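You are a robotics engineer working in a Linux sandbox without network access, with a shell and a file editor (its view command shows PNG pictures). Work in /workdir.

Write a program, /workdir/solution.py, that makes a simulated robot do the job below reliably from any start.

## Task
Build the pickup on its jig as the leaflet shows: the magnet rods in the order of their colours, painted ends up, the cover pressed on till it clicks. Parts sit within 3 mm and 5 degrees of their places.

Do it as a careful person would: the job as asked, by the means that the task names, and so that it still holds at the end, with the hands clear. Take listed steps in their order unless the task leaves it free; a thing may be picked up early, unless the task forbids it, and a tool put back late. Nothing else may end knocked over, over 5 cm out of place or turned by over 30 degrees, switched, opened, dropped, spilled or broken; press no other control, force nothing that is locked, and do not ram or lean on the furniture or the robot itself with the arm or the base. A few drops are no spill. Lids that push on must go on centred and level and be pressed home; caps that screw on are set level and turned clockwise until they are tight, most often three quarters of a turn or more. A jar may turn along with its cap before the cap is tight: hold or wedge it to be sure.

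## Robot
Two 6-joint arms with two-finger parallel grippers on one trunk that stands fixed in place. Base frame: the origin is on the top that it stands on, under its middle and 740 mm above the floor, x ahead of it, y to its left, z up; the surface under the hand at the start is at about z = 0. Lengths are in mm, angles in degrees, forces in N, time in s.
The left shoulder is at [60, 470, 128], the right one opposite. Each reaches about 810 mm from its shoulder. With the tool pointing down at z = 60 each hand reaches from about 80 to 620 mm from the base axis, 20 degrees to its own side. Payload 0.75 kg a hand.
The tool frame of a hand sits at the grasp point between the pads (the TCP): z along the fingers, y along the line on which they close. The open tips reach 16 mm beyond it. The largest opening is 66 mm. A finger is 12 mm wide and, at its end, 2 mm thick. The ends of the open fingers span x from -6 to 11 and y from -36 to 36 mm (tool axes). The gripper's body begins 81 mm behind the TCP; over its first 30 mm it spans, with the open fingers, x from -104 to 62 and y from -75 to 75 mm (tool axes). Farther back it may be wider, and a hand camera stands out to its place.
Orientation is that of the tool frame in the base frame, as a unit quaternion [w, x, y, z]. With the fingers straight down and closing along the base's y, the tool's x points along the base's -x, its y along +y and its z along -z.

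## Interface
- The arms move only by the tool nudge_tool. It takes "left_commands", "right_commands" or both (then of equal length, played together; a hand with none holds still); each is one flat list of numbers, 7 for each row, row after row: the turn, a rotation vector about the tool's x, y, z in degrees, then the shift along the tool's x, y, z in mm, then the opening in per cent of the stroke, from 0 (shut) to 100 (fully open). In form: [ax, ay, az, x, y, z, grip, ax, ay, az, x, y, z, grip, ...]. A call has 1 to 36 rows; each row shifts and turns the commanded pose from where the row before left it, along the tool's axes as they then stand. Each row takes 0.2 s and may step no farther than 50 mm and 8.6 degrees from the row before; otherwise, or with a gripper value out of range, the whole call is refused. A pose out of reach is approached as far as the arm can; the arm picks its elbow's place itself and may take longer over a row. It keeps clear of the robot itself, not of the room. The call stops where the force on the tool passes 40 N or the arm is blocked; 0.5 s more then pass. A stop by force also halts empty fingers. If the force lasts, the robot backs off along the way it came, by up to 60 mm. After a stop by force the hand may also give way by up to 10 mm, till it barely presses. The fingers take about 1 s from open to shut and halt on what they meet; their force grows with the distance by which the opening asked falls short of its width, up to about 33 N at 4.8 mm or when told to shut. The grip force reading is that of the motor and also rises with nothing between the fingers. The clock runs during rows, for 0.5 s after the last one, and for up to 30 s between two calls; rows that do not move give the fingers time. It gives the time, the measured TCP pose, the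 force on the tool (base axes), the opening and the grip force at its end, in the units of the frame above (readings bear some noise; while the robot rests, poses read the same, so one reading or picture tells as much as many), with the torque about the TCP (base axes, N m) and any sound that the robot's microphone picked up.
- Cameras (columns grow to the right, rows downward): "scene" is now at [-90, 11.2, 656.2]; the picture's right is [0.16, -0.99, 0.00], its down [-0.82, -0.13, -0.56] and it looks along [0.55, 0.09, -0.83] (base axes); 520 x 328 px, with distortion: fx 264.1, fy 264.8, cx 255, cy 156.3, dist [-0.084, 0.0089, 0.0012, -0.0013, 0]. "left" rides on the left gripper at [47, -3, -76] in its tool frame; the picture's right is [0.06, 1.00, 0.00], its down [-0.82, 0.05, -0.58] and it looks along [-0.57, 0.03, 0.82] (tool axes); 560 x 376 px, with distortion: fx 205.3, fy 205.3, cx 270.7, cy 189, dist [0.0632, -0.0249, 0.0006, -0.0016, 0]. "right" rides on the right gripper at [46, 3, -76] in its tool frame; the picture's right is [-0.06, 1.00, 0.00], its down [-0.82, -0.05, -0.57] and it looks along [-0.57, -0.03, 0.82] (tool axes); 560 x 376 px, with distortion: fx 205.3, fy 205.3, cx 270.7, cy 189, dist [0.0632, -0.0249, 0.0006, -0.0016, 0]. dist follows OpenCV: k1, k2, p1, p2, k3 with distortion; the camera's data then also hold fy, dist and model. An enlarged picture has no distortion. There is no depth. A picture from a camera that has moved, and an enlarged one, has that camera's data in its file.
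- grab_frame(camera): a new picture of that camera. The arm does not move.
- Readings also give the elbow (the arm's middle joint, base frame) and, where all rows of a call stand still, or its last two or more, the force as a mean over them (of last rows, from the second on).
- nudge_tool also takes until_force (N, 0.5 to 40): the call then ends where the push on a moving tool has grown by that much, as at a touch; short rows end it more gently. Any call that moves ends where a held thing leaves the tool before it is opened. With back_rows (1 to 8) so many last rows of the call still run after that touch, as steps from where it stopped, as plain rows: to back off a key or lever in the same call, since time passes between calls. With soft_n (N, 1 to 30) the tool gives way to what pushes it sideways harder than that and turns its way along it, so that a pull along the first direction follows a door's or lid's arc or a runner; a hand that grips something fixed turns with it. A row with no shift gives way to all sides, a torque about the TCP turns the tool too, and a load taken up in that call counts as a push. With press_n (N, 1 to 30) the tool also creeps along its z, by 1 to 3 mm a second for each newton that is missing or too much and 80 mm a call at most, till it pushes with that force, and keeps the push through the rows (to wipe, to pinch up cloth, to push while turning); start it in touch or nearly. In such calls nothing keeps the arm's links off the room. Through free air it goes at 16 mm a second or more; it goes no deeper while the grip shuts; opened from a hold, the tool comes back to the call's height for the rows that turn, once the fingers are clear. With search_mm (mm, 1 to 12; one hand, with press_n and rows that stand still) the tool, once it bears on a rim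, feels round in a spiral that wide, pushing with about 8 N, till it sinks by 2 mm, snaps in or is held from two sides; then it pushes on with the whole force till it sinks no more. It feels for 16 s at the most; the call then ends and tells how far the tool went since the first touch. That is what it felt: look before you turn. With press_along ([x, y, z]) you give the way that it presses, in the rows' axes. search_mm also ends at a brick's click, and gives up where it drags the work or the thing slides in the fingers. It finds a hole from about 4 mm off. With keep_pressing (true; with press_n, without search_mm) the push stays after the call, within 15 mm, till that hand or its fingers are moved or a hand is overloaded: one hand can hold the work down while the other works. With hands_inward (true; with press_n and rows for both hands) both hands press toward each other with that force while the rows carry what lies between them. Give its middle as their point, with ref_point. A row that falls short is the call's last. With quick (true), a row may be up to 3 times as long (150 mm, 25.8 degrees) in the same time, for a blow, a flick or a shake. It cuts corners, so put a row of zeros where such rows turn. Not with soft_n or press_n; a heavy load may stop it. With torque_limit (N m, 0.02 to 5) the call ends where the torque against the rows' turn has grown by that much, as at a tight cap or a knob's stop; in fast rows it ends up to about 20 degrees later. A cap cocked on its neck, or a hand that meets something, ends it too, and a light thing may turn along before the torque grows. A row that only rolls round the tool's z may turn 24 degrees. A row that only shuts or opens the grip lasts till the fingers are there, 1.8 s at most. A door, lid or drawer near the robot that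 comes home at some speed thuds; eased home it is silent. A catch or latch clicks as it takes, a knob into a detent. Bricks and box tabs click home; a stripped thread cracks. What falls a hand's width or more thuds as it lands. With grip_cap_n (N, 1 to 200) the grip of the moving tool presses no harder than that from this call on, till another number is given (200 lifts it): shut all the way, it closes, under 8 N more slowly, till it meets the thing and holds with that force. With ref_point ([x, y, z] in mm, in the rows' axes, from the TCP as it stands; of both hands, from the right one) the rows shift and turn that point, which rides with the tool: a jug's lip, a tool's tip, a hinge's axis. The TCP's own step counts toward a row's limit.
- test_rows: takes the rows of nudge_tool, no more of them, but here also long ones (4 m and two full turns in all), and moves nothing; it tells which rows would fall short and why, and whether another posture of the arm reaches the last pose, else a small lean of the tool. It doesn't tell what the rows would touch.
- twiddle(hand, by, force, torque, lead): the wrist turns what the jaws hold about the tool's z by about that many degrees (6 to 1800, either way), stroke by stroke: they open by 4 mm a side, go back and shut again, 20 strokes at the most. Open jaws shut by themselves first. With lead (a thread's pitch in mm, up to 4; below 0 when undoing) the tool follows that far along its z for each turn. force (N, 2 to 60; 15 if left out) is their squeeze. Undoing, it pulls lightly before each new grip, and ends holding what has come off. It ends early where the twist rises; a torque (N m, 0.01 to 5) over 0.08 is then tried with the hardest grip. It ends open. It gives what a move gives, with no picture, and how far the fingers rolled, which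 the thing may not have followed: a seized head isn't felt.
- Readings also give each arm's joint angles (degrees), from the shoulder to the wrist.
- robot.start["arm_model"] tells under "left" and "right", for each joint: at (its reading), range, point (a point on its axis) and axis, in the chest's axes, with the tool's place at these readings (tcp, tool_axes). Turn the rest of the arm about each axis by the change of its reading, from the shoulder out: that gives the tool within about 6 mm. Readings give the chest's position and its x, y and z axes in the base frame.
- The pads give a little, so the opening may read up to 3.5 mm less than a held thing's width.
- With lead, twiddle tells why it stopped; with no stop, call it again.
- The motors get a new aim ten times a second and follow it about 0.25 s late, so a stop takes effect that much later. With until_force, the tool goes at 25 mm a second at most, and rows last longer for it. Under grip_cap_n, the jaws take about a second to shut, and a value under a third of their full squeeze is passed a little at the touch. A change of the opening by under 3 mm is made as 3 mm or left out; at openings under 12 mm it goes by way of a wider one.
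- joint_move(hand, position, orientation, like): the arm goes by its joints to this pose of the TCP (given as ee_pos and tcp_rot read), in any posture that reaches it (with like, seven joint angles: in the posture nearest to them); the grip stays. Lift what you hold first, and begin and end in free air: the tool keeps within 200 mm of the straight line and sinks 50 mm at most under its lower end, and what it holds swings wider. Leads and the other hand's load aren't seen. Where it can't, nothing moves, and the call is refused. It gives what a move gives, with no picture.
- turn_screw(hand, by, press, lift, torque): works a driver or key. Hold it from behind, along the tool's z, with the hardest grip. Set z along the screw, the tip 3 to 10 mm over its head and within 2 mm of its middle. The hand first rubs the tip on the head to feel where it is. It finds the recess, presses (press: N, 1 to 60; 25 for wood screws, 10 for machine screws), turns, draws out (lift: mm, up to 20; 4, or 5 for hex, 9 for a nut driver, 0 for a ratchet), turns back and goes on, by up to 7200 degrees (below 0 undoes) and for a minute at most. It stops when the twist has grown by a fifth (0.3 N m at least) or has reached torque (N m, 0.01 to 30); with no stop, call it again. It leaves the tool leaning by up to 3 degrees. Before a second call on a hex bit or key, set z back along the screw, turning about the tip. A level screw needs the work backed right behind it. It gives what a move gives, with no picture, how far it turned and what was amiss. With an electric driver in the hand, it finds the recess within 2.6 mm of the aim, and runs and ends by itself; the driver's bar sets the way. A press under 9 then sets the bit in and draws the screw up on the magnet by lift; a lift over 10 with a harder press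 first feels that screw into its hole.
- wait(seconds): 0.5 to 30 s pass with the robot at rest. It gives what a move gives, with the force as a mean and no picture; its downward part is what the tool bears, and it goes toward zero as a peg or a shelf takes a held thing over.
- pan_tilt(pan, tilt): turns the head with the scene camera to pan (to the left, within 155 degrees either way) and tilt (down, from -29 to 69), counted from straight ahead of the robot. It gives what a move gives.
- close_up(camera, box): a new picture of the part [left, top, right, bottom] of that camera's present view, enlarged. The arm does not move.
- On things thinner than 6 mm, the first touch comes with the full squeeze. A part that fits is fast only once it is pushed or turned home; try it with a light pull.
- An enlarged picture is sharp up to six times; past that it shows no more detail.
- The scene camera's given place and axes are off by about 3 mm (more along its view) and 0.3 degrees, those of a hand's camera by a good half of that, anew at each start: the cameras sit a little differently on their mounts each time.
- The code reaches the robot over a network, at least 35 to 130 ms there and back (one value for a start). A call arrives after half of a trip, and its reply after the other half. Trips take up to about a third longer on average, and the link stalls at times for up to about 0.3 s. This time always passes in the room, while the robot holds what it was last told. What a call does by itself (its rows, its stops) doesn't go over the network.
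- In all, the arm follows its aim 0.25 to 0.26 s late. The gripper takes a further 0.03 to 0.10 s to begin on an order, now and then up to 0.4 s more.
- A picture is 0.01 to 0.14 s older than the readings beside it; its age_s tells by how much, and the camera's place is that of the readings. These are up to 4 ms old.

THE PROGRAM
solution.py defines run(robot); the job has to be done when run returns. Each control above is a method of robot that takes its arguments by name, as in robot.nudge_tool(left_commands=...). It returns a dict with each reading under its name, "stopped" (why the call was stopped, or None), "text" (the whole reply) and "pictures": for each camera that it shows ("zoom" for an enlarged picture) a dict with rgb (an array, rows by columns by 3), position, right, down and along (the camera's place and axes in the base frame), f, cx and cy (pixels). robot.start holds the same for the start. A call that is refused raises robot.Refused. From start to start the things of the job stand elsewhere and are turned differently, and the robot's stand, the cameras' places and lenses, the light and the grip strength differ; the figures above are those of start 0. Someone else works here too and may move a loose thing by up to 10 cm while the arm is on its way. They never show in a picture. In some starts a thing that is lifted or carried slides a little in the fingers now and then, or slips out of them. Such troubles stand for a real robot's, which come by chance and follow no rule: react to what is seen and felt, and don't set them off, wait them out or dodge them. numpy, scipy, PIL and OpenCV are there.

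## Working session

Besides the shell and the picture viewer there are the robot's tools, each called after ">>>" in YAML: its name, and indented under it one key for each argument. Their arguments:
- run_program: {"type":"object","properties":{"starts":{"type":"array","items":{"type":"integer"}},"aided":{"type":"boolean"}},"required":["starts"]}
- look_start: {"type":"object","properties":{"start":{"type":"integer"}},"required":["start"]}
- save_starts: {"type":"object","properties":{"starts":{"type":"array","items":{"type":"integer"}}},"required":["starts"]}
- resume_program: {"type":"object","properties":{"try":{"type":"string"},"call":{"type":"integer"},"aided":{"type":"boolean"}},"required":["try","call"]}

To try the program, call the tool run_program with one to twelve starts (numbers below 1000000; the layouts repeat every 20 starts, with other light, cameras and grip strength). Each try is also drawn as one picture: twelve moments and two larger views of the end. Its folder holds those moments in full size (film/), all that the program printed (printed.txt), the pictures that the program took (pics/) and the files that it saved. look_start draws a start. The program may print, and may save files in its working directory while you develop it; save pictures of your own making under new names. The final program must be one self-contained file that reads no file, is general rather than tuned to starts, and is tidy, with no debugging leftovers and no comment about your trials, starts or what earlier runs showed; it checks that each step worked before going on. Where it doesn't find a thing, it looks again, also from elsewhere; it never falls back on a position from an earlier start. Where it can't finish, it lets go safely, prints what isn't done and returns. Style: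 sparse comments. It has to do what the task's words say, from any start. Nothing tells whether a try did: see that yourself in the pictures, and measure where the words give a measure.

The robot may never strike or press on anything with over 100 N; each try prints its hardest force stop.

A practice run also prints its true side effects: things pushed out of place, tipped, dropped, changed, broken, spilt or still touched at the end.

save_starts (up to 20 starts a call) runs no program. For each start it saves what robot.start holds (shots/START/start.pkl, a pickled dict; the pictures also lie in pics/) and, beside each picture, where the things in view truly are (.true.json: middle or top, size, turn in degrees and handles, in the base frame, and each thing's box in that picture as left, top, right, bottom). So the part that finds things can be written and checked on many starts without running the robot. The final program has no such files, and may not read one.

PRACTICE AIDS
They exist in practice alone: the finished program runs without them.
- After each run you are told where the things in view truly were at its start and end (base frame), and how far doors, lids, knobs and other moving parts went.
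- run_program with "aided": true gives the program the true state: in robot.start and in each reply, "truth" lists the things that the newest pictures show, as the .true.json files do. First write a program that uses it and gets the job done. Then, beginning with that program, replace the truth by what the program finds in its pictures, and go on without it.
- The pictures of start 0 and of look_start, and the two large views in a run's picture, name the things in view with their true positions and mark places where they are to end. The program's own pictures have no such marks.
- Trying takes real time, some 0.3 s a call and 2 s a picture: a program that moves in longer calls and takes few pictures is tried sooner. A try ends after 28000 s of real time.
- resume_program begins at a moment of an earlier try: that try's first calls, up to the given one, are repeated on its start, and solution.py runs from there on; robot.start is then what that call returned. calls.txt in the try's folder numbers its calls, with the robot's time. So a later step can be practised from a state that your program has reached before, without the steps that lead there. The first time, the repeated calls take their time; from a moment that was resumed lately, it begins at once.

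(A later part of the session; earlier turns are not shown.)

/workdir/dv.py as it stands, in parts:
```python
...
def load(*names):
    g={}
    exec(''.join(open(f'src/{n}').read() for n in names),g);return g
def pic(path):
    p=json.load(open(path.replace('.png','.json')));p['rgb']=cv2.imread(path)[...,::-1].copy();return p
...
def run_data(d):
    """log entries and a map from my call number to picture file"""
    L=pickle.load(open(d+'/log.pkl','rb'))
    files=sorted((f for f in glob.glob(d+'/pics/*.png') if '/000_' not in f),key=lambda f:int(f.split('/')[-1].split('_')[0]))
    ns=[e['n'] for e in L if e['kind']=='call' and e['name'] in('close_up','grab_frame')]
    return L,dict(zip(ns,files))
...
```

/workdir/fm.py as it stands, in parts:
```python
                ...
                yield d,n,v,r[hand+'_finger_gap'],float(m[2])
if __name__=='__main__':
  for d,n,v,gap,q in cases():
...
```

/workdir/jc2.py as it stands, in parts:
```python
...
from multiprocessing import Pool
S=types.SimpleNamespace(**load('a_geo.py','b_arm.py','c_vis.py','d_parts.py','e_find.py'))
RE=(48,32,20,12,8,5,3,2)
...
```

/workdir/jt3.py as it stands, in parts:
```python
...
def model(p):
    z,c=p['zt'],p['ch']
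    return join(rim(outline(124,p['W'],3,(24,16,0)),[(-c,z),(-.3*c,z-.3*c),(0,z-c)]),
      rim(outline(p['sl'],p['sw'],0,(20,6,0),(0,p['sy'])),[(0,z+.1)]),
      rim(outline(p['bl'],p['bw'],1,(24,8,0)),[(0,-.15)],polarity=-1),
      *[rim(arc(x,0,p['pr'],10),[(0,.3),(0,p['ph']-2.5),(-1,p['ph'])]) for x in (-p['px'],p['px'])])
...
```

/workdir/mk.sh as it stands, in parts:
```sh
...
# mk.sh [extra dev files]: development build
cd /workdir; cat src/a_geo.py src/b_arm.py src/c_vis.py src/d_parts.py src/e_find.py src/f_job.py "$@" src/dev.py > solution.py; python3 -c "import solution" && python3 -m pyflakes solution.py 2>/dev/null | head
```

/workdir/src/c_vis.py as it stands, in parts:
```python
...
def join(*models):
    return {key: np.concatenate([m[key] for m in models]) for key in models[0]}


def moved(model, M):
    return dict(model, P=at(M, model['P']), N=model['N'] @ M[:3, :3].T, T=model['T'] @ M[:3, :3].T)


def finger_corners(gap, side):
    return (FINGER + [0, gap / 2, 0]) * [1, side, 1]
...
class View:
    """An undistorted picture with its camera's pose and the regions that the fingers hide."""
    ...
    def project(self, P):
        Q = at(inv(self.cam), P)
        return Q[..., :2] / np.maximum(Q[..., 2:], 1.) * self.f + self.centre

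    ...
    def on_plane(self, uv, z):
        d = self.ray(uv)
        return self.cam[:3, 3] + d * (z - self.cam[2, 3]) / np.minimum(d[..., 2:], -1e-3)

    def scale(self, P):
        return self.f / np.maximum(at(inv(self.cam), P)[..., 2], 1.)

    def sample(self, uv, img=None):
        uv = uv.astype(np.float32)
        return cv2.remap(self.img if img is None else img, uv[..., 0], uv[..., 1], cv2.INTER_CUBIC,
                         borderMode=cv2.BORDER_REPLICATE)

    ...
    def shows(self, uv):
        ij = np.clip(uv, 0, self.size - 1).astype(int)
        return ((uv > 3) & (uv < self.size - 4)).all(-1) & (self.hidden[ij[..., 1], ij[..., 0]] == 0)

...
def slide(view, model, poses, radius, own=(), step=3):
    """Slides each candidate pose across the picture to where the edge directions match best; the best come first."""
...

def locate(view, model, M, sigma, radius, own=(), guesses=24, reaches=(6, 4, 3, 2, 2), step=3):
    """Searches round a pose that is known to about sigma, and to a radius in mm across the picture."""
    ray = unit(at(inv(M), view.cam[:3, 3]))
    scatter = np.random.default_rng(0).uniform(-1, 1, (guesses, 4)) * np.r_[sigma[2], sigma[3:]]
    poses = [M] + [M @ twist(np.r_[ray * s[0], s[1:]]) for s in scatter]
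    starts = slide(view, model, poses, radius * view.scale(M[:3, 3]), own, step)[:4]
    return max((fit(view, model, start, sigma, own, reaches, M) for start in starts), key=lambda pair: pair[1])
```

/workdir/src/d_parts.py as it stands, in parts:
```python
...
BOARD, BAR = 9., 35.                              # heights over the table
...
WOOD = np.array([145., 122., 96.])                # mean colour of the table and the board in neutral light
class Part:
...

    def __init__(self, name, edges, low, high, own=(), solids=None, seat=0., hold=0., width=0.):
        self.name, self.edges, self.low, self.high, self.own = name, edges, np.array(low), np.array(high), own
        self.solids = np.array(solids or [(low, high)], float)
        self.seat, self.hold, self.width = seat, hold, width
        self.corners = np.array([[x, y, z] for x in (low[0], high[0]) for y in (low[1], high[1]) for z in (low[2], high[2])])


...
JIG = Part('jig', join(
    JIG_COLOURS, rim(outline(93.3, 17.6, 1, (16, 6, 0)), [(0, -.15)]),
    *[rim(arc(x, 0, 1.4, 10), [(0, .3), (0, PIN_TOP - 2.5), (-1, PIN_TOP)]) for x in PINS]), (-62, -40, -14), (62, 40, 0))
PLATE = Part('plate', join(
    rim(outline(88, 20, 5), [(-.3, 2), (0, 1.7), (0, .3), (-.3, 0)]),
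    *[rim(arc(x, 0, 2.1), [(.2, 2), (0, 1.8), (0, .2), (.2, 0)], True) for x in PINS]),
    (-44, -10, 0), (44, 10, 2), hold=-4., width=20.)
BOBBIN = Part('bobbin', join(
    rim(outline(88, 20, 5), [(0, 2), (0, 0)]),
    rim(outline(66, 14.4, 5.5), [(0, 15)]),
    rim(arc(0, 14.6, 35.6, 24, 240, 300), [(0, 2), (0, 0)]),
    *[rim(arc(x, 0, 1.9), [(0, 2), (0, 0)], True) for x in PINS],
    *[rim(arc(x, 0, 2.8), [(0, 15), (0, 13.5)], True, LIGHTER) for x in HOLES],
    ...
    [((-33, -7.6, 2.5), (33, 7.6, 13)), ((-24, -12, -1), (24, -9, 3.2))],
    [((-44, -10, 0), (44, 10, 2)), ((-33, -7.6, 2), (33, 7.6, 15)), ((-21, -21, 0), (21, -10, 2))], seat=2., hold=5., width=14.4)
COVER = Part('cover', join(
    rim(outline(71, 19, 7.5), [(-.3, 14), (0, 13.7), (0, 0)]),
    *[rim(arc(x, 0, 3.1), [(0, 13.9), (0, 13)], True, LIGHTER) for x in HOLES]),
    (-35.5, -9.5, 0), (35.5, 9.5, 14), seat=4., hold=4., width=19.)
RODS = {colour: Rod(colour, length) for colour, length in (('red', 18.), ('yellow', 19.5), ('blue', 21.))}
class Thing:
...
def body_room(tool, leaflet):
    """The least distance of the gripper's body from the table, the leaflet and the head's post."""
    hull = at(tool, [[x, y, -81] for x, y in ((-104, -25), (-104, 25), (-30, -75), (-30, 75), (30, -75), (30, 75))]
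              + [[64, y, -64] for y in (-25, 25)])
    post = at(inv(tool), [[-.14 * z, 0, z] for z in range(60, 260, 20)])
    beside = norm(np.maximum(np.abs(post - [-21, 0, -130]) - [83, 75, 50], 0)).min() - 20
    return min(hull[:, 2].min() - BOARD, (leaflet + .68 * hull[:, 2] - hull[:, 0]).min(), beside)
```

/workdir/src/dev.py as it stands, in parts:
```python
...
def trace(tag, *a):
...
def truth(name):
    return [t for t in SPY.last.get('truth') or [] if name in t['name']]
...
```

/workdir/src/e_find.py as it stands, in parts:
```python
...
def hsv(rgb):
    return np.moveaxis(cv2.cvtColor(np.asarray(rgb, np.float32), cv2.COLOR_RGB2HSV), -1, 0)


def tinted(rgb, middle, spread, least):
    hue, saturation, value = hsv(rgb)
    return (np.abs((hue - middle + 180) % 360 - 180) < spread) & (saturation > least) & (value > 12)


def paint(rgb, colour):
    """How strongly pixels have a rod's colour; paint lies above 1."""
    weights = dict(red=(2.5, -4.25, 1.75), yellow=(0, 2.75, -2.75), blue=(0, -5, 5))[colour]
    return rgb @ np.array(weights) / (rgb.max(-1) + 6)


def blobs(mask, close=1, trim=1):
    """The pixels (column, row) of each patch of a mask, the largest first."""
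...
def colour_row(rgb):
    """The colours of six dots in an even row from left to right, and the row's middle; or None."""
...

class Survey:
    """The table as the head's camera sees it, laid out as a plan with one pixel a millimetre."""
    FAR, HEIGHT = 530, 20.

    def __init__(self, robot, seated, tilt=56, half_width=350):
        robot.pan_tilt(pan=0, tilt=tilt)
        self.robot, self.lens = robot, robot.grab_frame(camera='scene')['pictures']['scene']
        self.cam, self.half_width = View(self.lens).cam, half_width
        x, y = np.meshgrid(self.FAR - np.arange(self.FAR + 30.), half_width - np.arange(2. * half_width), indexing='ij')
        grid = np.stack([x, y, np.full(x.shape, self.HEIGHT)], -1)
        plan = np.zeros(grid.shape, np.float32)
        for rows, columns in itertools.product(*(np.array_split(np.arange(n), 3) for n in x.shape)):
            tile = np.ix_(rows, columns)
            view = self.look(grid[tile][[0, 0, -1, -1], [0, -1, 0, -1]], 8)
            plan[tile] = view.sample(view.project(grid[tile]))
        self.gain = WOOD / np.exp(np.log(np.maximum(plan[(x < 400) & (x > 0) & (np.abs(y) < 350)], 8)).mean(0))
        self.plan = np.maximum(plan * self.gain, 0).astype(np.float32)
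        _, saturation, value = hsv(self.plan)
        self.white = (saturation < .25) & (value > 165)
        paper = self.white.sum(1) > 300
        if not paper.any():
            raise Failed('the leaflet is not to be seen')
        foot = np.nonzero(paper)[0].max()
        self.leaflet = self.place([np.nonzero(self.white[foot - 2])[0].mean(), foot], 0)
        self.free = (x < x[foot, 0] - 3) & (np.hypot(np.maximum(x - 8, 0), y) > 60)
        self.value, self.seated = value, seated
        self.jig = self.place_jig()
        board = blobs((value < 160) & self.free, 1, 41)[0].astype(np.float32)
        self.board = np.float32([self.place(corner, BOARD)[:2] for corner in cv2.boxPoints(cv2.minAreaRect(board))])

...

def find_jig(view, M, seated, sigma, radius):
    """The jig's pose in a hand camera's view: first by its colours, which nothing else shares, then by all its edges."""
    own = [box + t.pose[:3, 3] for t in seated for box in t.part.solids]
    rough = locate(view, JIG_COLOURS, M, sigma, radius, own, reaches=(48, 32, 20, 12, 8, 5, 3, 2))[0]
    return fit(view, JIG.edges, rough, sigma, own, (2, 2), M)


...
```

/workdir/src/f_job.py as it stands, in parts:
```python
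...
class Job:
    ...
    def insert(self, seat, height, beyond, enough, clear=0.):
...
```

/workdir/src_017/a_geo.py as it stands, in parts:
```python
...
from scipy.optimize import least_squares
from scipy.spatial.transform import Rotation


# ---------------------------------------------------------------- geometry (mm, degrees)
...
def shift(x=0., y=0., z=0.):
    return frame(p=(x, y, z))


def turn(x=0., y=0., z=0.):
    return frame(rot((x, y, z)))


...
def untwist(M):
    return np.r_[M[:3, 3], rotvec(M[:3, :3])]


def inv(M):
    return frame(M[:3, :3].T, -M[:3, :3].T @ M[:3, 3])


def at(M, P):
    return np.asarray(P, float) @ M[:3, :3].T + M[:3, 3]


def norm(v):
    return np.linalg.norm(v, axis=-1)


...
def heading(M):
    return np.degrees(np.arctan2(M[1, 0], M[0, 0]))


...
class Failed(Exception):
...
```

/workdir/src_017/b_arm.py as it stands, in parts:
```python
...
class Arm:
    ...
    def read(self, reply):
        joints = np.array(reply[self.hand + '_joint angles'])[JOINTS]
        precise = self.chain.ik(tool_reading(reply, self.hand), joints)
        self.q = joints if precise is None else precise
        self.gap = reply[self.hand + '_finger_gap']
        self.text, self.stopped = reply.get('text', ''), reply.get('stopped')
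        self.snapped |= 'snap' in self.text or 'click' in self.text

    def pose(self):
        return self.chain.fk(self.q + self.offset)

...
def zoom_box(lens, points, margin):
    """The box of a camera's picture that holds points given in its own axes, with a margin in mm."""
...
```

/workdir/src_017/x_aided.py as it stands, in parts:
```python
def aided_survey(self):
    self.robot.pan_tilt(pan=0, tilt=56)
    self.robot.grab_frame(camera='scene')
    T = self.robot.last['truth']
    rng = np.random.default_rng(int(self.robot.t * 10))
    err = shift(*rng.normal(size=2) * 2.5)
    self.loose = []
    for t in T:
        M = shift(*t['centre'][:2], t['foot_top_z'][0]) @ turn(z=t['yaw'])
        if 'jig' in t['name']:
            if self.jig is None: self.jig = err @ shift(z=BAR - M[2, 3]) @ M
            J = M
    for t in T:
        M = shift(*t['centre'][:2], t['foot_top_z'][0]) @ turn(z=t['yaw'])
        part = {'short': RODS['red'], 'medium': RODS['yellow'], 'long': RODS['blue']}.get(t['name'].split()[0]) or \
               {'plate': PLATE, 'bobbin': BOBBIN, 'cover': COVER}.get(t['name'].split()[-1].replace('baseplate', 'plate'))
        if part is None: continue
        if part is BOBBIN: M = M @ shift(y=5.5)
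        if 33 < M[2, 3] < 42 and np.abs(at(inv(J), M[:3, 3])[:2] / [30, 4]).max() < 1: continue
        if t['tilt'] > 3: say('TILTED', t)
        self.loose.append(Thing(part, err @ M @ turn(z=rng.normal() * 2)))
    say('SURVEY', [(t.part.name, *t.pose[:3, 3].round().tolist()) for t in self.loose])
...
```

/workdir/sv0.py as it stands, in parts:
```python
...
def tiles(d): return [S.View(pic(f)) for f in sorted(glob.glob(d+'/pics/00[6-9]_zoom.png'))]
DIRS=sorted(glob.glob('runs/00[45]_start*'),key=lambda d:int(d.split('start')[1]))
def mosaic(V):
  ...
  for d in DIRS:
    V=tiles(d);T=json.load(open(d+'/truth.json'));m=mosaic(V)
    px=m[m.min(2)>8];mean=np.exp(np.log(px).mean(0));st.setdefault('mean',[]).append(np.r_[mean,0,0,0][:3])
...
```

```bash
cd /workdir && cp -r src src_018 && python3 - <<'E'
import re
def sub(path,a,b,count=1):
    s=open(path).read()
    assert a in s,(path,a)
    open(path,'w').write(s.replace(a,b,count))

# ---- vision
sub('src/c_vis.py','''def moved(model, M):
    return dict(model, P=at(M, model['P']), N=model['N'] @ M[:3, :3].T, T=model['T'] @ M[:3, :3].T)


''','')

# ---- survey
s=open('src/e_find.py').read()
a=s.index('class Survey:');b=s.index('def find_jig(')
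s=s[:a]+'''class Head:
    def __init__(self, robot, tilt):
        robot.pan_tilt(pan=0, tilt=tilt)
        self.robot, self.lens = robot, robot.grab_frame(camera='scene')['pictures']['scene']
        self.cam = View(self.lens).cam

    def look(self, points, margin):
        box = zoom_box(self.lens, at(inv(self.cam), points), margin)
        return View(self.robot.close_up(camera='scene', box=box)['pictures']['zoom'])


class Survey:
    """The table as a camera sees it, laid out as a plan with one pixel a millimetre."""
    FAR, HEIGHT = 530, 20.

    def __init__(self, head, half_width, jig, seated):
        self.half_width, self.seated = half_width, seated
        x, y = np.meshgrid(self.FAR - np.arange(self.FAR + 30.), half_width - np.arange(2. * half_width), indexing='ij')
        self.grid = np.stack([x, y, np.full(x.shape, self.HEIGHT)], -1)
        self.plan = np.full(self.grid.shape, WOOD)
        self.scan(head)
        paper = self.white.sum(1) > 300
        if not paper.any():
            raise Failed('the leaflet is not to be seen')
        foot = np.nonzero(paper)[0].max()
        self.leaflet = self.place([np.nonzero(self.white[foot - 2])[0].mean(), foot], 0)
        self.free = (x < x[foot, 0] - 3) & (np.hypot(np.maximum(x - 8, 0), y) > 60)
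        self.jig = jig if jig is not None and self.shows_jig(jig) else self.place_jig()
        board = blobs((self.value < 160) & self.free, 1, 41)[0].astype(np.float32)
        self.slabs = [(self.lay(board, BOARD), np.sort(cv2.minAreaRect(board)[1])[::-1] / 2 - 2), (self.jig, (46, 9)),
                      (self.jig @ shift(z=-12), JIG.high[:2])]
        self.slabs += [(self.jig @ t.pose @ shift(z=high[2]), high[:2]) for t in seated for _, high in t.part.solids[:2]]

    def scan(self, camera):
        """Draws the plan from close-ups, in neutral light."""
        self.look = camera.look
        plan, shown = np.zeros(self.grid.shape), np.zeros(self.grid.shape[:2], bool)
        for rows, columns in itertools.product(*(np.array_split(np.arange(n), 3) for n in shown.shape)):
            tile = np.ix_(rows, columns)
            view = self.look(self.grid[tile][[0, 0, -1, -1], [0, -1, 0, -1]], 8)
            uv = view.project(self.grid[tile])
            plan[tile], shown[tile] = view.sample(uv), view.shows(uv)
        middle = shown & (np.abs(self.grid[..., :2] - [200, 0]) < [200, 350]).all(-1)
        self.gain = np.exp(np.log(np.maximum(self.plan[middle], 8) / np.maximum(plan[middle], 8)).mean(0))
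        self.plan = np.where(shown[..., None], np.maximum(plan * self.gain, 0), WOOD).astype(np.float32)
        self.eye = view.cam[:3, 3]
        _, saturation, self.value = hsv(self.plan)
        self.white = (saturation < .25) & (self.value > 165)

    def place(self, pixel, z):
        """The point at that height which a pixel of the plan shows."""
        point = self.grid[0, 0] - np.asarray(pixel) @ [[0, 1, 0], [1, 0, 0]]
        return self.eye + (point - self.eye) * (z - self.eye[2]) / (self.HEIGHT - self.eye[2])

    def lay(self, pixels, z):
        """The level pose at that height in the middle of a patch, with x along its length."""
        middle, size, angle = cv2.minAreaRect(pixels.astype(np.float32))
        return shift(*self.place(middle, z)) @ turn(z=-90 - angle + 90 * (size[1] > size[0]))

    def ground(self, points):
        """The height of the table, the board or the jig under some points."""
        return np.max([M[2, 3] * (np.abs(at(inv(M), points)[..., :2]) < half).all(-1) for M, half in self.slabs], 0)

    def floor(self, pixel, height):
        """The height of what bears the thing that a pixel shows at some height above its foot."""
        return max(z * (self.ground(self.place(pixel, z + height)) >= z) for z in (M[2, 3] for M, _ in self.slabs))

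    def order(self):
        """The colours of the rods, as the leaflet's view from above gives them."""
        for y in (-125, 0, 125):
            row = colour_row(self.look(self.leaflet + [[x, y, 1.38 * x] for x in (0, 85)], 30).img * self.gain)
            if row:
                return row[0]
        raise Failed('the leaflet can\\'t be read')

    def shows_jig(self, M):
        view = self.look(at(M, JIG.corners), 15)
        found, quality = find_jig(view, M, self.seated, (5, 5, 1, .1, .1, 2), 10)
        trace('headjig', view, JIG, M, found, quality)
        return quality > .4 and norm(untwist(inv(M) @ found)) < 7

    def place_jig(self):
        for pixels in [b for b in blobs(tinted(self.plan, 215, 40, .04) & self.free, 9, 7) if 3500 < len(b) < 13000][:1]:
            M = shift(z=19) @ self.lay(pixels, BAR - 19)
            red = at(inv(M), self.place(np.argwhere((paint(self.plan, 'red') > 1) & (self.value > 105))[:, ::-1], BAR - 12))
            sides = [((np.abs(red[:, 0]) < 32) & (np.abs(red[:, 1] - y) < 7)).sum() for y in (-33, 33)]
            if max(sides) > 50:
                return M @ turn(z=180 * np.argmax(sides))
        raise Failed('the jig is not to be seen')

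    def fit(self, part, pixels):
        """The best level pose of a part that shows in a patch, and its quality."""
        z = self.floor(pixels.mean(0), part.middle[2]) + 9 * (part is PLATE) + part.middle[2]
        poses = [self.lay(pixels, z) @ turn(z=yaw) @ shift(*-part.middle) for yaw in part.ways]
        view = self.look(at(poses[0], part.corners), 12)
        starts = slide(view, part.edges, poses, 8 * view.scale(poses[0][:3, 3]), part.own, 1)
        M, quality = best(fit(view, part.edges, start, (6, 6, 6, .1, .1, 6), part.own, (4, 3, 2, 2, 2)) for start in starts)
        trace('survey', view, part, poses[0], M, quality)
        middle = at(M, part.middle)
        return shift(*view.on_plane(view.project(middle), z) - middle) @ M, quality

    def find(self, part):
        """The loose things of a kind."""
        if isinstance(part, Rod):
            return self.rods(part)
        mask = {PLATE: tinted(self.plan, 21, 6, .57) & (self.value > 85), BOBBIN: self.value < 66, COVER: self.white}[part]
        patches = [b for b in blobs(mask & self.free, 7, 7) if 450 < len(b) < 4500
                   and .65 < max(cv2.minAreaRect(b.astype(np.float32))[1]) / (2 * part.high[0]) < 1.5]
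        return [Thing(part, best(self.fit(part, pixels) for pixels in patches[:3])[0])] if patches else []

    def rods(self, rod):
        found = []
        for pixels in blobs((paint(self.plan, rod.colour) > 1) & (self.value > 105) & self.free):
            seated = [at(self.jig @ t.pose, [0, 0, rod.length - 1.5]) for t in self.seated if t.part is rod]
            if any(norm(self.place(pixels.mean(0), cap[2]) - cap) < 5 for cap in seated):
                continue
            if 7 < len(pixels) < 90 and np.ptp(pixels, axis=0).max() < 13:
                z = self.floor(pixels.mean(0), rod.length - 1.5)
                found.append(Thing(rod, shift(*self.place(pixels.mean(0), z + rod.length - 1.5)[:2], z)))
        return found


def find_askew(view, part, M):
    """Searches a part's pose from a guess that gives little more than its middle and the way its length runs."""
    rough = [locate(view, part.edges, M @ turn(z=yaw), (20, 20, 14, 55, 20, 10), 30, part.own, 600, tries=8)[0] for yaw in part.ways]
    return best(locate(view, part.edges, start, (6, 6, 5, 10, 4, 3), 4, part.own, 60) for start in rough)


'''+s[b:]
open('src/e_find.py','w').write(s)

sub('src/c_vis.py','''def locate(view, model, M, sigma, radius, own=(), guesses=24, reaches=(6, 4, 3, 2, 2), step=3):''','''def best(fits):
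    return max(fits, key=lambda pair: pair[1])


def locate(view, model, M, sigma, radius, own=(), guesses=24, reaches=(6, 4, 3, 2, 2), step=3, tries=4):''')
sub('src/c_vis.py','''own, step)[:4]
    return max((fit(view, model, start, sigma, own, reaches, M) for start in starts), key=lambda pair: pair[1])''','''own, step)[:tries]
    return best(fit(view, model, start, sigma, own, reaches, M) for start in starts)''')
sub('src/d_parts.py','''solids=None, seat=0., hold=0., width=0.):''','''solids=None, seat=0., hold=0., width=0., ways=(0,)):''')
sub('src/d_parts.py','''        self.seat, self.hold, self.width = seat, hold, width
''','''        self.seat, self.hold, self.width, self.ways = seat, hold, width, ways
        self.middle = (self.low + self.high) / 2
''')
sub('src/d_parts.py','''((-21, -21, 0), (21, -10, 2))], seat=2., hold=5., width=14.4)''','''((-21, -21, 0), (21, -10, 2))],
    seat=2., hold=5., width=14.4, ways=(0, 180))''')
E
cat > sv1.py <<'E'
from dv import *
import time
G=load('a_geo.py','b_arm.py','c_vis.py','d_parts.py','e_find.py')
class NS: pass
S=NS();S.__dict__.update(G)
DIRS=sorted(glob.glob('runs/00[45]_start*'),key=lambda d:int(d.split('start')[1]))
TR=[]
G['trace']=lambda *a:TR.append(a)
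class Fake:
    """renders close-ups out of the saved ones"""
    def __init__(s,scene,zooms):
        s.scene=pic(scene);s.V=[S.View(s.scene)]+[S.View(pic(f)) for f in sorted(zooms,key=lambda f:json.load(open(f[:-3]+'json'))['f'])]
    def pan_tilt(s,**k): pass
    def grab_frame(s,**k): return dict(pictures=dict(scene=s.scene))
    def close_up(s,camera,box):
        p=s.scene;k=520/(box[2]-box[0]);f=p['f']*k;c=(np.array([p['cx'],p['cy']])-box[:2])*k
        u,v=np.meshgrid(np.arange(520.),np.arange(327.));d=np.stack([(u-c[0])/f,(v-c[1])/f],-1)
        out=np.zeros((327,520,3),np.float32)
        for w in s.V:
            uv=d*w.f+w.centre;ok=w.shows(uv);out[ok]=w.sample(uv,w.rgb.astype(np.float32))[ok]
        return dict(pictures=dict(zoom=dict(p,rgb=np.clip(out,0,255).astype(np.uint8),f=f,cx=c[0],cy=c[1],dist=None)))
def fakes(d):
    """one fake head for each survey of a run"""
    L,P=run_data(d);out=[]
    for e in L:
        if e['kind']=='call' and e['args'].get('camera')=='scene':
            if e['name']=='grab_frame': out.append([P[e['n']],[]])
            elif out: out[-1][1].append(P[e['n']])
    return [Fake(*o) for o in out if len(o[1])>=9]
if __name__=='__main__':
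  ims=[]
  for d in ([DIRS[int(a)] for a in sys.argv[1:]] or DIRS):
    t0=time.time();T=json.load(open(d+'/truth.json'));TR.clear()
    s=S.Survey(S.Head(Fake(d+'/pics/003_scene.png',glob.glob(d+'/pics/00[4-9]_zoom.png')),56),350,None,[]);out=[d[9:],''.join(c[0] for c in s.order())]
    J=s.jig;tj=[t for t in T if 'jig' in t['name']][0];e0=J[:2,3]-tj['centre'][:2]
    out+=['jig',e0.round(),round(S.heading(J)+90,1),s.shows_jig(J),round(TR[-1][-1],2),S.untwist(S.inv(J)@TR[-1][-2])[[0,1,5]].round(1),[int(s.shows_jig(J@S.shift(*o))) for o in((12,0),(0,12),(0,-20),(40,0),(0,50))]]
    for part in (S.PLATE,S.BOBBIN,S.COVER):
        t=[t for t in T if part.name in t['name']][0];n=len(TR)
        f=s.find(part)
        if not f: out+=['\n   MISSING',part.name];continue
        M=f[0].pose;c=S.at(M,(part.low+part.high)/2);da=(S.heading(M)-t['yaw']+180)%360-180
        if part is not S.BOBBIN: da=(da+90)%180-90
        out+=['|',part.name[0],(c-t['centre']-np.r_[e0,0]).round().astype(int).tolist(),round(da),[round(float(a[-1]),2) for a in TR[n:]]]
    for rod in S.RODS.values():
        ts=[t for t in T if t['name'].startswith(dict(red='short',yellow='medium',blue='long')[rod.colour])]
        f=s.rods(rod)
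        if len(f)!=len(ts): out+=[rod.colour[0]+str(len(f))+'/'+str(len(ts))]
        for x in f:
            e=min((x.pose[:3,3]-np.r_[t['centre'][:2]+e0,t['foot_top_z'][0]] for t in ts),key=S.norm)
            if S.norm(e)>3.5: out+=[e.round(),x.pose[:3,3].round()]
    print(*out)
E
python3 sv1.py
```

```text
start0 rybbry jig [3. 4.] 0.0 True 0.51 [-0.1 -1.  -0.2] [0, 0, 0, 0, 0] | p [0, 1, 0] 0 [0.62] | b [0, 1, 0] 0 [0.68] | c [1, 1, 0] -1 [0.8]
start1 rybbry jig [-3. -0.] 0.0 True 0.4 [ 0.1 -0.7  0.1] [0, 0, 0, 0, 0] | p [-2, 1, 0] 0 [0.56] | b [-1, 1, 0] 0 [0.65] | c [-1, 1, 0] 0 [0.63]
start2 rybbry jig [-2. -4.] 0.0 True 0.54 [-0.1 -0.4  0.2] [0, 0, 0, 0, 0] | p [-1, -1, 0] 0 [0.62] | b [-2, -1, 0] 1 [0.66] | c [1, 1, 0] 0 [0.82]
start3 rybbry jig [5. 3.] 0.0 True 0.48 [ 0.7 -1.7 -0.4] [0, 0, 0, 0, 0] | p [0, 0, 0] -1 [0.54] | b [1, 0, 0] -1 [0.6] | c [0, -1, 0] 0 [0.73] [-4.  1.  0.] [  92. -251.    0.]
start4 rybbry jig [1. 4.] 0.5 True 0.49 [ 0.4 -0.9 -0.2] [0, 0, 0, 0, 0] | p [-1, 0, 0] 0 [0.56] | b [-2, 0, 0] 0 [0.62] | c [0, 0, 0] 0 [0.84]
start5 rybbry jig [-4.  3.] 0.0 True 0.5 [-0.  -0.8 -0.2] [0, 0, 0, 0, 0] | p [0, 1, 0] 0 [0.61] | b [0, 1, 0] -1 [0.67] | c [1, 1, 0] -1 [0.85]
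start6 rybbry jig [1. 4.] 0.0 True 0.5 [ 0.3 -0.7 -0. ] [0, 0, 0, 0, 0] | p [-1, 0, 0] 0 [0.57] | b [-1, 0, 0] -1 [0.72] | c [-1, 0, 0] 0 [0.54, 0.0]
start7 rybbry jig [ 1. -2.] 0.0 True 0.46 [ 0.2 -0.4  0.2] [0, 0, 0, 0, 0] | p [-1, 0, 0] 0 [0.71] | b [-2, 1, 0] 1 [0.6] | c [5, 2, -7] 3 [0.19]
start8 rybbry jig [ 4. -7.] 0.0 True 0.46 [-0.  -0.4 -0.2] [0, 0, 0, 0, 0] | p [0, 0, 0] 0 [0.65] | b [-1, 0, 0] 0 [0.68] | c [0, 0, 0] 0 [0.78]
start9 rybbry jig [-1. -1.] 0.0 True 0.43 [ 0.8 -1.2 -0.1] [0, 0, 0, 0, 0] | p [0, 0, 0] 0 [0.66] | b [-1, -1, 0] 0 [0.53] | c [0, -1, 0] 0 [0.61]
start10 rybbry jig [-1. -2.] 0.0 True 0.43 [ 0.5 -0.8  0.4] [0, 0, 0, 0, 0] | p [-2, -1, 0] 0 [0.69] | b [-1, -1, 0] 0 [0.7] | c [-2, 0, 0] 1 [0.77] [ 4. -4. -9.] [ 122. -201.    0.]
start11 rybbry jig [0. 1.] 0.0 False 0.38 [-0.3 -0.1  0.5] [0, 0, 0, 0, 0] | p [0, 0, 0] 0 [0.59] | b [-1, 1, 0] 0 [0.58] | c [-1, 1, 0] 1 [0.77]
start12 rybbry jig [ 2. -1.] 0.0 True 0.47 [0.1 0.1 0. ] [0, 0, 0, 0, 0] | p [0, 0, 0] 0 [0.49] | b [0, 0, 0] 0 [0.63] | c [0, 0, 0] 0 [0.81]
start13 rybbry jig [-1. -4.] 0.0 True 0.49 [ 0.3 -1.5  0.1] [0, 0, 0, 0, 0] | p [-2, -1, 0] 0 [0.54] | b [-3, -1, -1] 0 [0.66] | c [-2, 0, 0] 1 [0.83]
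start14 rybbry jig [-1.  6.] 0.0 False 0.38 [ 0.  -0.7 -0.1] [0, 0, 0, 0, 0] | p [0, 1, 0] 0 [0.48] | b [1, 0, 0] -1 [0.6] | c [0, -1, 0] -1 [0.68] y2/1 [-264.   12.   -9.] [  17. -175.    0.]
start15 rybbry jig [4. 5.] 0.0 True 0.49 [-0.2 -0.7 -0.1] [0, 0, 0, 0, 0] | p [0, 0, 0] 0 [0.55] | b [-1, 1, 0] 0 [0.68] | c [0, 0, 0] 0 [0.84]
start16 rybbry jig [-1.  2.] 0.0 True 0.51 [-0.1 -0.6  0.1] [0, 0, 0, 0, 0] | p [0, 1, 0] 0 [0.55] | b [1, -1, 0] 0 [0.66] | c [0, 1, 0] 0 [0.85, 0.31]
start17 rybbry jig [4. 3.] 0.0 True 0.51 [-0.2 -0.8 -0. ] [0, 0, 0, 0, 0] | p [-1, 0, 0] 0 [0.69] | b [0, 0, 0] 1 [0.65] | c [0, 1, 0] 1 [0.8]
start18 rybbry jig [3. 5.] 0.0 True 0.4 [ 0.4 -1.4 -0.1] [0, 0, 0, 0, 0] | p [-1, 0, 0] 0 [0.52] | b [-2, -1, 0] 0 [0.68] | c [5, 3, -9] -1 [0.75]
start19 rybbry jig [ 1. -5.] 0.0 True 0.53 [-0.1 -1.4 -0.3] [0, 0, 0, 0, 0] | p [0, 0, 0] 0 [0.5] | b [-1, -1, 0] 0 [0.57] | c [-1, 0, 0] 0 [0.83]
start20 rybbry jig [-6. -0.] 0.0 True 0.51 [-0.1 -1.2 -0.1] [0, 0, 0, 0, 0] | p [0, 1, 0] 0 [0.45] | b [0, 0, 0] 0 [0.71] | c [-1, 0, 0] -1 [0.79]
start27 rybbry jig [-4.  1.] 0.0 True 0.41 [ 0.7 -0.8 -0.1] [0, 0, 0, 0, 0] | p [-1, 1, 0] 0 [0.59] | b [-1, 0, 0] 1 [0.54] | c [1, 1, 2] 4 [0.15]
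```

```bash
cd /workdir && cat > /tmp/t.py <<'E'
import sys;sys.path.insert(0,'/workdir')
from sv1 import *
ims=[]
for k in (6,16):
    d=DIRS[k];s=S.Survey(S.Head(Fake(d+'/pics/003_scene.png',glob.glob(d+'/pics/00[4-9]_zoom.png')),56),350,None,[])
    im=np.clip(s.plan,0,255).astype(np.uint8);im[s.white&s.free]=(255,0,255);ims.append(im)
cv2.imwrite('/tmp/a.png',np.hstack(ims)[...,::-1])
for d in sorted(glob.glob('runs/019_start*')):
    F=fakes(d);s=S.Survey(S.Head(F[0],56),350,None,[]);J=s.jig
    s=S.Survey.__new__(S.Survey);s.look=S.Head(F[-1],56).look;s.seated=[]
    out=[]
    for o in((0,0),(12,0),(0,12),(0,-20),(40,0),(0,50),(80,30)):
        s.shows_jig(J@S.shift(*o));out+=['%.2f/%.0f'%(TR[-1][-1],S.norm(S.untwist(S.inv(TR[-1][-3])@TR[-1][-2])))]
    print(d,*out)
E
python3 /tmp/t.py
```

```text
runs/019_start0 0.61/2 0.58/12 0.65/13 0.60/19 0.22/5 0.22/18 0.07/8
runs/019_start1 0.73/2 0.64/12 0.57/13 0.56/19 0.17/6 0.11/4 0.03/0
runs/019_start11 0.51/1 0.52/12 0.62/12 0.56/20 0.13/1 0.12/11 0.00/1
runs/019_start2 0.62/1 0.60/12 0.64/12 0.63/19 0.27/5 0.22/5 0.12/18
runs/019_start3 0.67/1 0.68/11 0.65/13 0.70/19 0.18/6 0.10/12 0.04/23
runs/019_start8 0.49/1 0.48/12 0.50/12 0.51/20 0.16/11 0.13/9 0.13/19
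```

View /tmp/a.png

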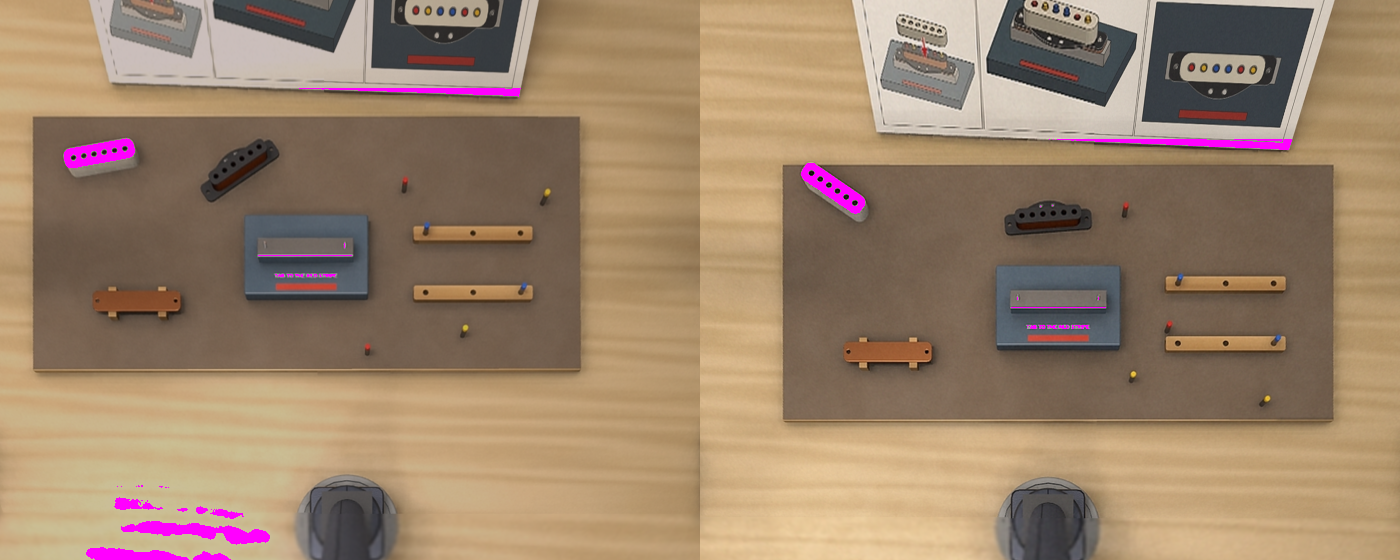

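```bash
cd /workdir && cat > ed.py <<'E'
def sub(path,a,b,count=1):
    s=open(path).read()
    assert a in s,(path,a)
    open(path,'w').write(s.replace(a,b,count))
E
python3 - <<'E'
from ed import sub
f='src/e_find.py'
sub(f,'''        paper = self.white.sum(1) > 300
        if not paper.any():
            raise Failed('the leaflet is not to be seen')
        foot = np.nonzero(paper)[0].max()
        self.leaflet = self.place([np.nonzero(self.white[foot - 2])[0].mean(), foot], 0)
        self.free = (x < x[foot, 0] - 3) & (np.hypot(np.maximum(x - 8, 0), y) > 60)
''','''        self.leaflet = self.place_leaflet()
        ahead = at(inv(self.leaflet), self.place(np.moveaxis(np.indices(x.shape)[::-1], 0, -1), 0))[..., 0]
        self.free = (ahead < -3) & (np.hypot(np.maximum(x - 8, 0), y) > 60)
''')
sub(f,'''    def order(self):''','''    def place_leaflet(self):
        """The middle of the leaflet's foot, with x pointing behind it."""
        for pixels in [b for b in blobs(self.white, 15) if np.ptp(b[:, 0]) > 350][:1]:
            columns = np.linspace(*np.percentile(pixels[pixels[:, 1] > pixels[:, 1].max() - 60, 0], [0, 100]), 41)[4:-4].round()
            foot = self.place([[c, pixels[pixels[:, 0] == c, 1].max()] for c in columns], 0)
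            slope, offset = theilslopes(foot[:, 0], foot[:, 1], method='joint')[:2]
            return shift(offset + slope * foot[16, 1], foot[16, 1]) @ turn(z=-np.degrees(np.arctan(slope)))
        raise Failed('the leaflet is not to be seen')

    def order(self):''')
sub(f,'''self.look(self.leaflet + [[x, y, 1.38 * x] for x in (0, 85)], 30)''','''self.look(at(self.leaflet, [[x, y, 1.38 * x] for x in (0, 85)]), 30)''')
sub(f,'''(self.HEIGHT - self.eye[2])''','''(self.HEIGHT - self.eye[2])''')
sub(f,'quality > .4 and norm','quality > .33 and norm')
a=open(f).read();i=a.index('    def fit(self, part, pixels):');j=a.index('    def rods(self')
open(f,'w').write(a[:i]+'''    def fit(self, part, pixels, tilts):
        """The level pose of a part that shows in a patch, and how well the part fits there at one of some tilts."""
        z = self.floor(pixels.mean(0), part.middle[2]) + 9 * (part is PLATE) + part.middle[2]
        poses = [self.lay(pixels, z) @ turn(z=yaw) @ turn(x=roll) @ turn(y=pitch) @ shift(*-part.middle)
                 for yaw in part.ways for roll, pitch in tilts]
        view = self.look(at(poses[0], part.corners), 12)
        starts = slide(view, part.edges, poses, 8 * view.scale(poses[0][:3, 3]), part.own, 1)[:6]
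        sigma = (6, 6, 6, 6, 6, 6) if len(tilts) > 1 else (6, 6, 6, .1, .1, 6)
        M, quality = best(fit(view, part.edges, start, sigma, part.own, (4, 3, 2, 2, 2)) for start in starts)
        trace('survey', view, part, poses[0], M, quality)
        middle = view.on_plane(view.project(at(M, part.middle)), z)
        return shift(*middle) @ turn(z=heading(M)) @ shift(*-part.middle), quality

    def find(self, part):
        """The loose things of a kind."""
        if isinstance(part, Rod):
            return self.rods(part)
        mask = {PLATE: tinted(self.plan, 21, 6, .57) & (self.value > 85), BOBBIN: self.value < 66, COVER: self.white}[part]
        patches = [b for b in blobs(mask & self.free, 7, 7) if 450 < len(b) < 4500][:3]
        for tilts, least in ([(0, 0)], .45), (list(itertools.product(range(-45, 46, 15), (-15, 0, 15))), .25):
            M, quality = best([(None, 0)] + [self.fit(part, pixels, tilts) for pixels in patches])
            if quality > least:
                return [Thing(part, M)]
        return []

'''+a[j:])
sub('src/a_geo.py','from scipy.spatial.transform import Rotation\n','from scipy.spatial.transform import Rotation\nfrom scipy.stats import theilslopes\n')
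sub('src/d_parts.py','(leaflet + .68 * hull[:, 2] - hull[:, 0]).min(), beside)','(at(inv(leaflet), hull) @ [-1, 0, .72]).min(), beside)')
sub('sv1.py',"    out+=['jig',e0.round()","    tl=[t for t in T if 'leaflet' in t['name']][0];out+=['leaf',S.at(S.inv(s.leaflet),tl['centre']+np.r_[e0,0])[:2].round(),round(S.heading(s.leaflet),1),tl['yaw']]\n    out+=['jig',e0.round()")
sub('sv1.py',",s.shows_jig(J),round(TR[-1][-1],2),S.untwist(S.inv(J)@TR[-1][-2])[[0,1,5]].round(1),[int(s.shows_jig(J@S.shift(*o))) for o in((12,0),(0,12),(0,-20),(40,0),(0,50))]]","]")
E
python3 -c "import scipy;print(scipy.__version__)"; python3 sv1.py; grep -o '{[^{]*leaflet[^}]*}' runs/004_start7/truth.json | head -2
```

```text
1.16.1
{"name": "pickup leaflet", "centre": [460.0, 40.0, 133.0], "size": [420.0, 193.0, 265.0], "yaw": -90.0, "tilt": 0, "foot_top_z": [0.0, 265.0]}Traceback (most recent call last):
  File "/workdir/sv1.py", line 34, in <module>
    s=S.Survey(S.Head(Fake(d+'/pics/003_scene.png',glob.glob(d+'/pics/00[4-9]_zoom.png')),56),350,None,[]);out=[d[9:],''.join(c[0] for c in s.order())]
                                                                                                                                            ~~~~~~~^^
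  File "<string>", line 758, in order
Failed: the leaflet can't be read
```

```bash
cd /workdir && cat > /tmp/t.py <<'E'
import sys;sys.path.insert(0,'/workdir')
from sv1 import *
ims=[]
for k,d in enumerate(DIRS):
    T=json.load(open(d+'/truth.json'));tl=[t for t in T if 'leaflet' in t['name']][0]
    s=S.Survey(S.Head(Fake(d+'/pics/003_scene.png',glob.glob(d+'/pics/00[4-9]_zoom.png')),56),350,None,[])
    print(d,s.leaflet[:3,3],S.heading(s.leaflet).round(1),tl['centre'],tl['yaw'],tl['size'],s.jig[:2,3])
    if k in(0,7):
        im=np.clip(s.plan,0,255).astype(np.uint8);im[s.white]=(255,0,255);im[~s.free]//=2;ims.append(im)
cv2.imwrite('/tmp/a.png',np.hstack(ims)[...,::-1])
E
python3 /tmp/t.py
```

```text
runs/004_start0 [420.53 208.35   0.  ] 45.0 [560.0, 40.0, 133.0] -90.0 [420.0, 193.0, 265.0] [278.3   43.77]
runs/004_start1 [367.92  28.88   0.  ] 0.9 [463.0, 27.0, 133.0] -89.0 [420.0, 193.0, 265.0] [171.63  39.75]
runs/004_start2 [391.33 -92.83   0.  ] -50.4 [546.0, 75.0, 133.0] -91.0 [420.0, 193.0, 265.0] [273.26  36.23]
runs/004_start3 [367.04 111.39   0.  ] 0.4 [454.0, 102.0, 133.0] -89.0 [420.0, 193.0, 265.0] [180.18  42.77]
runs/004_start4 [466.94  15.47   0.  ] 1.3 [558.0, 11.0, 133.0] -89.0 [420.0, 193.0, 265.0] [275.65  43.72]
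runs/004_start5 [352.37 106.24   0.  ] 1.2 [450.0, 97.0, 133.0] -88.0 [420.0, 193.0, 265.0] [170.62  42.77]
runs/004_start6 [458.61  37.13   0.  ] -1.9 [551.0, 29.0, 133.0] -92.0 [420.0, 193.0, 265.0] [275.78  44.28]
runs/004_start7 [367.92  41.25   0.  ] 0.0 [460.0, 40.0, 133.0] -90.0 [420.0, 193.0, 265.0] [176.16  38.24]
runs/004_start8 [472.1  -49.51   0.  ] 2.6 [559.0, -38.0, 133.0] -87.0 [420.0, 193.0, 265.0] [279.3 -16.6]
runs/004_start9 [451.96 -11.35   0.  ] -0.2 [544.0, -8.0, 133.0] -90.0 [420.0, 193.0, 265.0] [274.27  38.74]
runs/005_start10 [422.47  30.94   0.  ] 1.1 [515.0, 31.0, 133.0] -89.0 [420.0, 193.0, 265.0] [224.46  37.74]
runs/005_start11 [414.02 -22.69   0.  ] 1.7 [507.0, -21.0, 133.0] -88.0 [420.0, 193.0, 265.0] [225.46 -59.37]
runs/005_start12 [374.1   -3.09   0.  ] 0.6 [464.0, -2.0, 133.0] -89.0 [420.0, 193.0, 265.0] [176.66 -10.57]
runs/005_start13 [ 357.85 -139.24    0.  ] -0.8 [451.0, -131.0, 133.0] -91.0 [420.0, 193.0, 265.0] [174.14 -14.09]
runs/005_start14 [370.69  80.45   0.  ] 0.6 [463.0, 70.0, 133.0] -89.0 [420.0, 193.0, 265.0] [173.64  46.29]
runs/005_start15 [472.6   -4.13   0.  ] -0.2 [560.0, -10.0, 133.0] -90.0 [420.0, 193.0, 265.0] [279.3   -4.53]
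runs/005_start16 [405.   -39.19   0.  ] -2.6 [497.0, -39.0, 133.0] -92.0 [420.0, 193.0, 265.0] [224.46  -7.55]
runs/005_start17 [473.13  46.42   0.  ] 0.0 [560.0, 40.0, 133.0] -90.0 [420.0, 193.0, 265.0] [279.3   42.77]
runs/005_start18 [368.95  47.44   0.  ] 0.0 [460.0, 40.0, 133.0] -90.0 [420.0, 193.0, 265.0] [178.17  44.78]
runs/005_start19 [362.02  20.63   0.  ] 1.3 [454.0, 27.0, 133.0] -88.0 [420.0, 193.0, 265.0] [176.16 -15.09]
runs/005_start20 [410.2  202.16   0.  ] 45.0 [560.0, 40.0, 133.0] -90.0 [420.0, 193.0, 265.0] [268.73  39.75]
runs/005_start27 [364.83  43.32   0.  ] 0.0 [460.0, 40.0, 133.0] -90.0 [420.0, 193.0, 265.0] [171.12  40.75]
```

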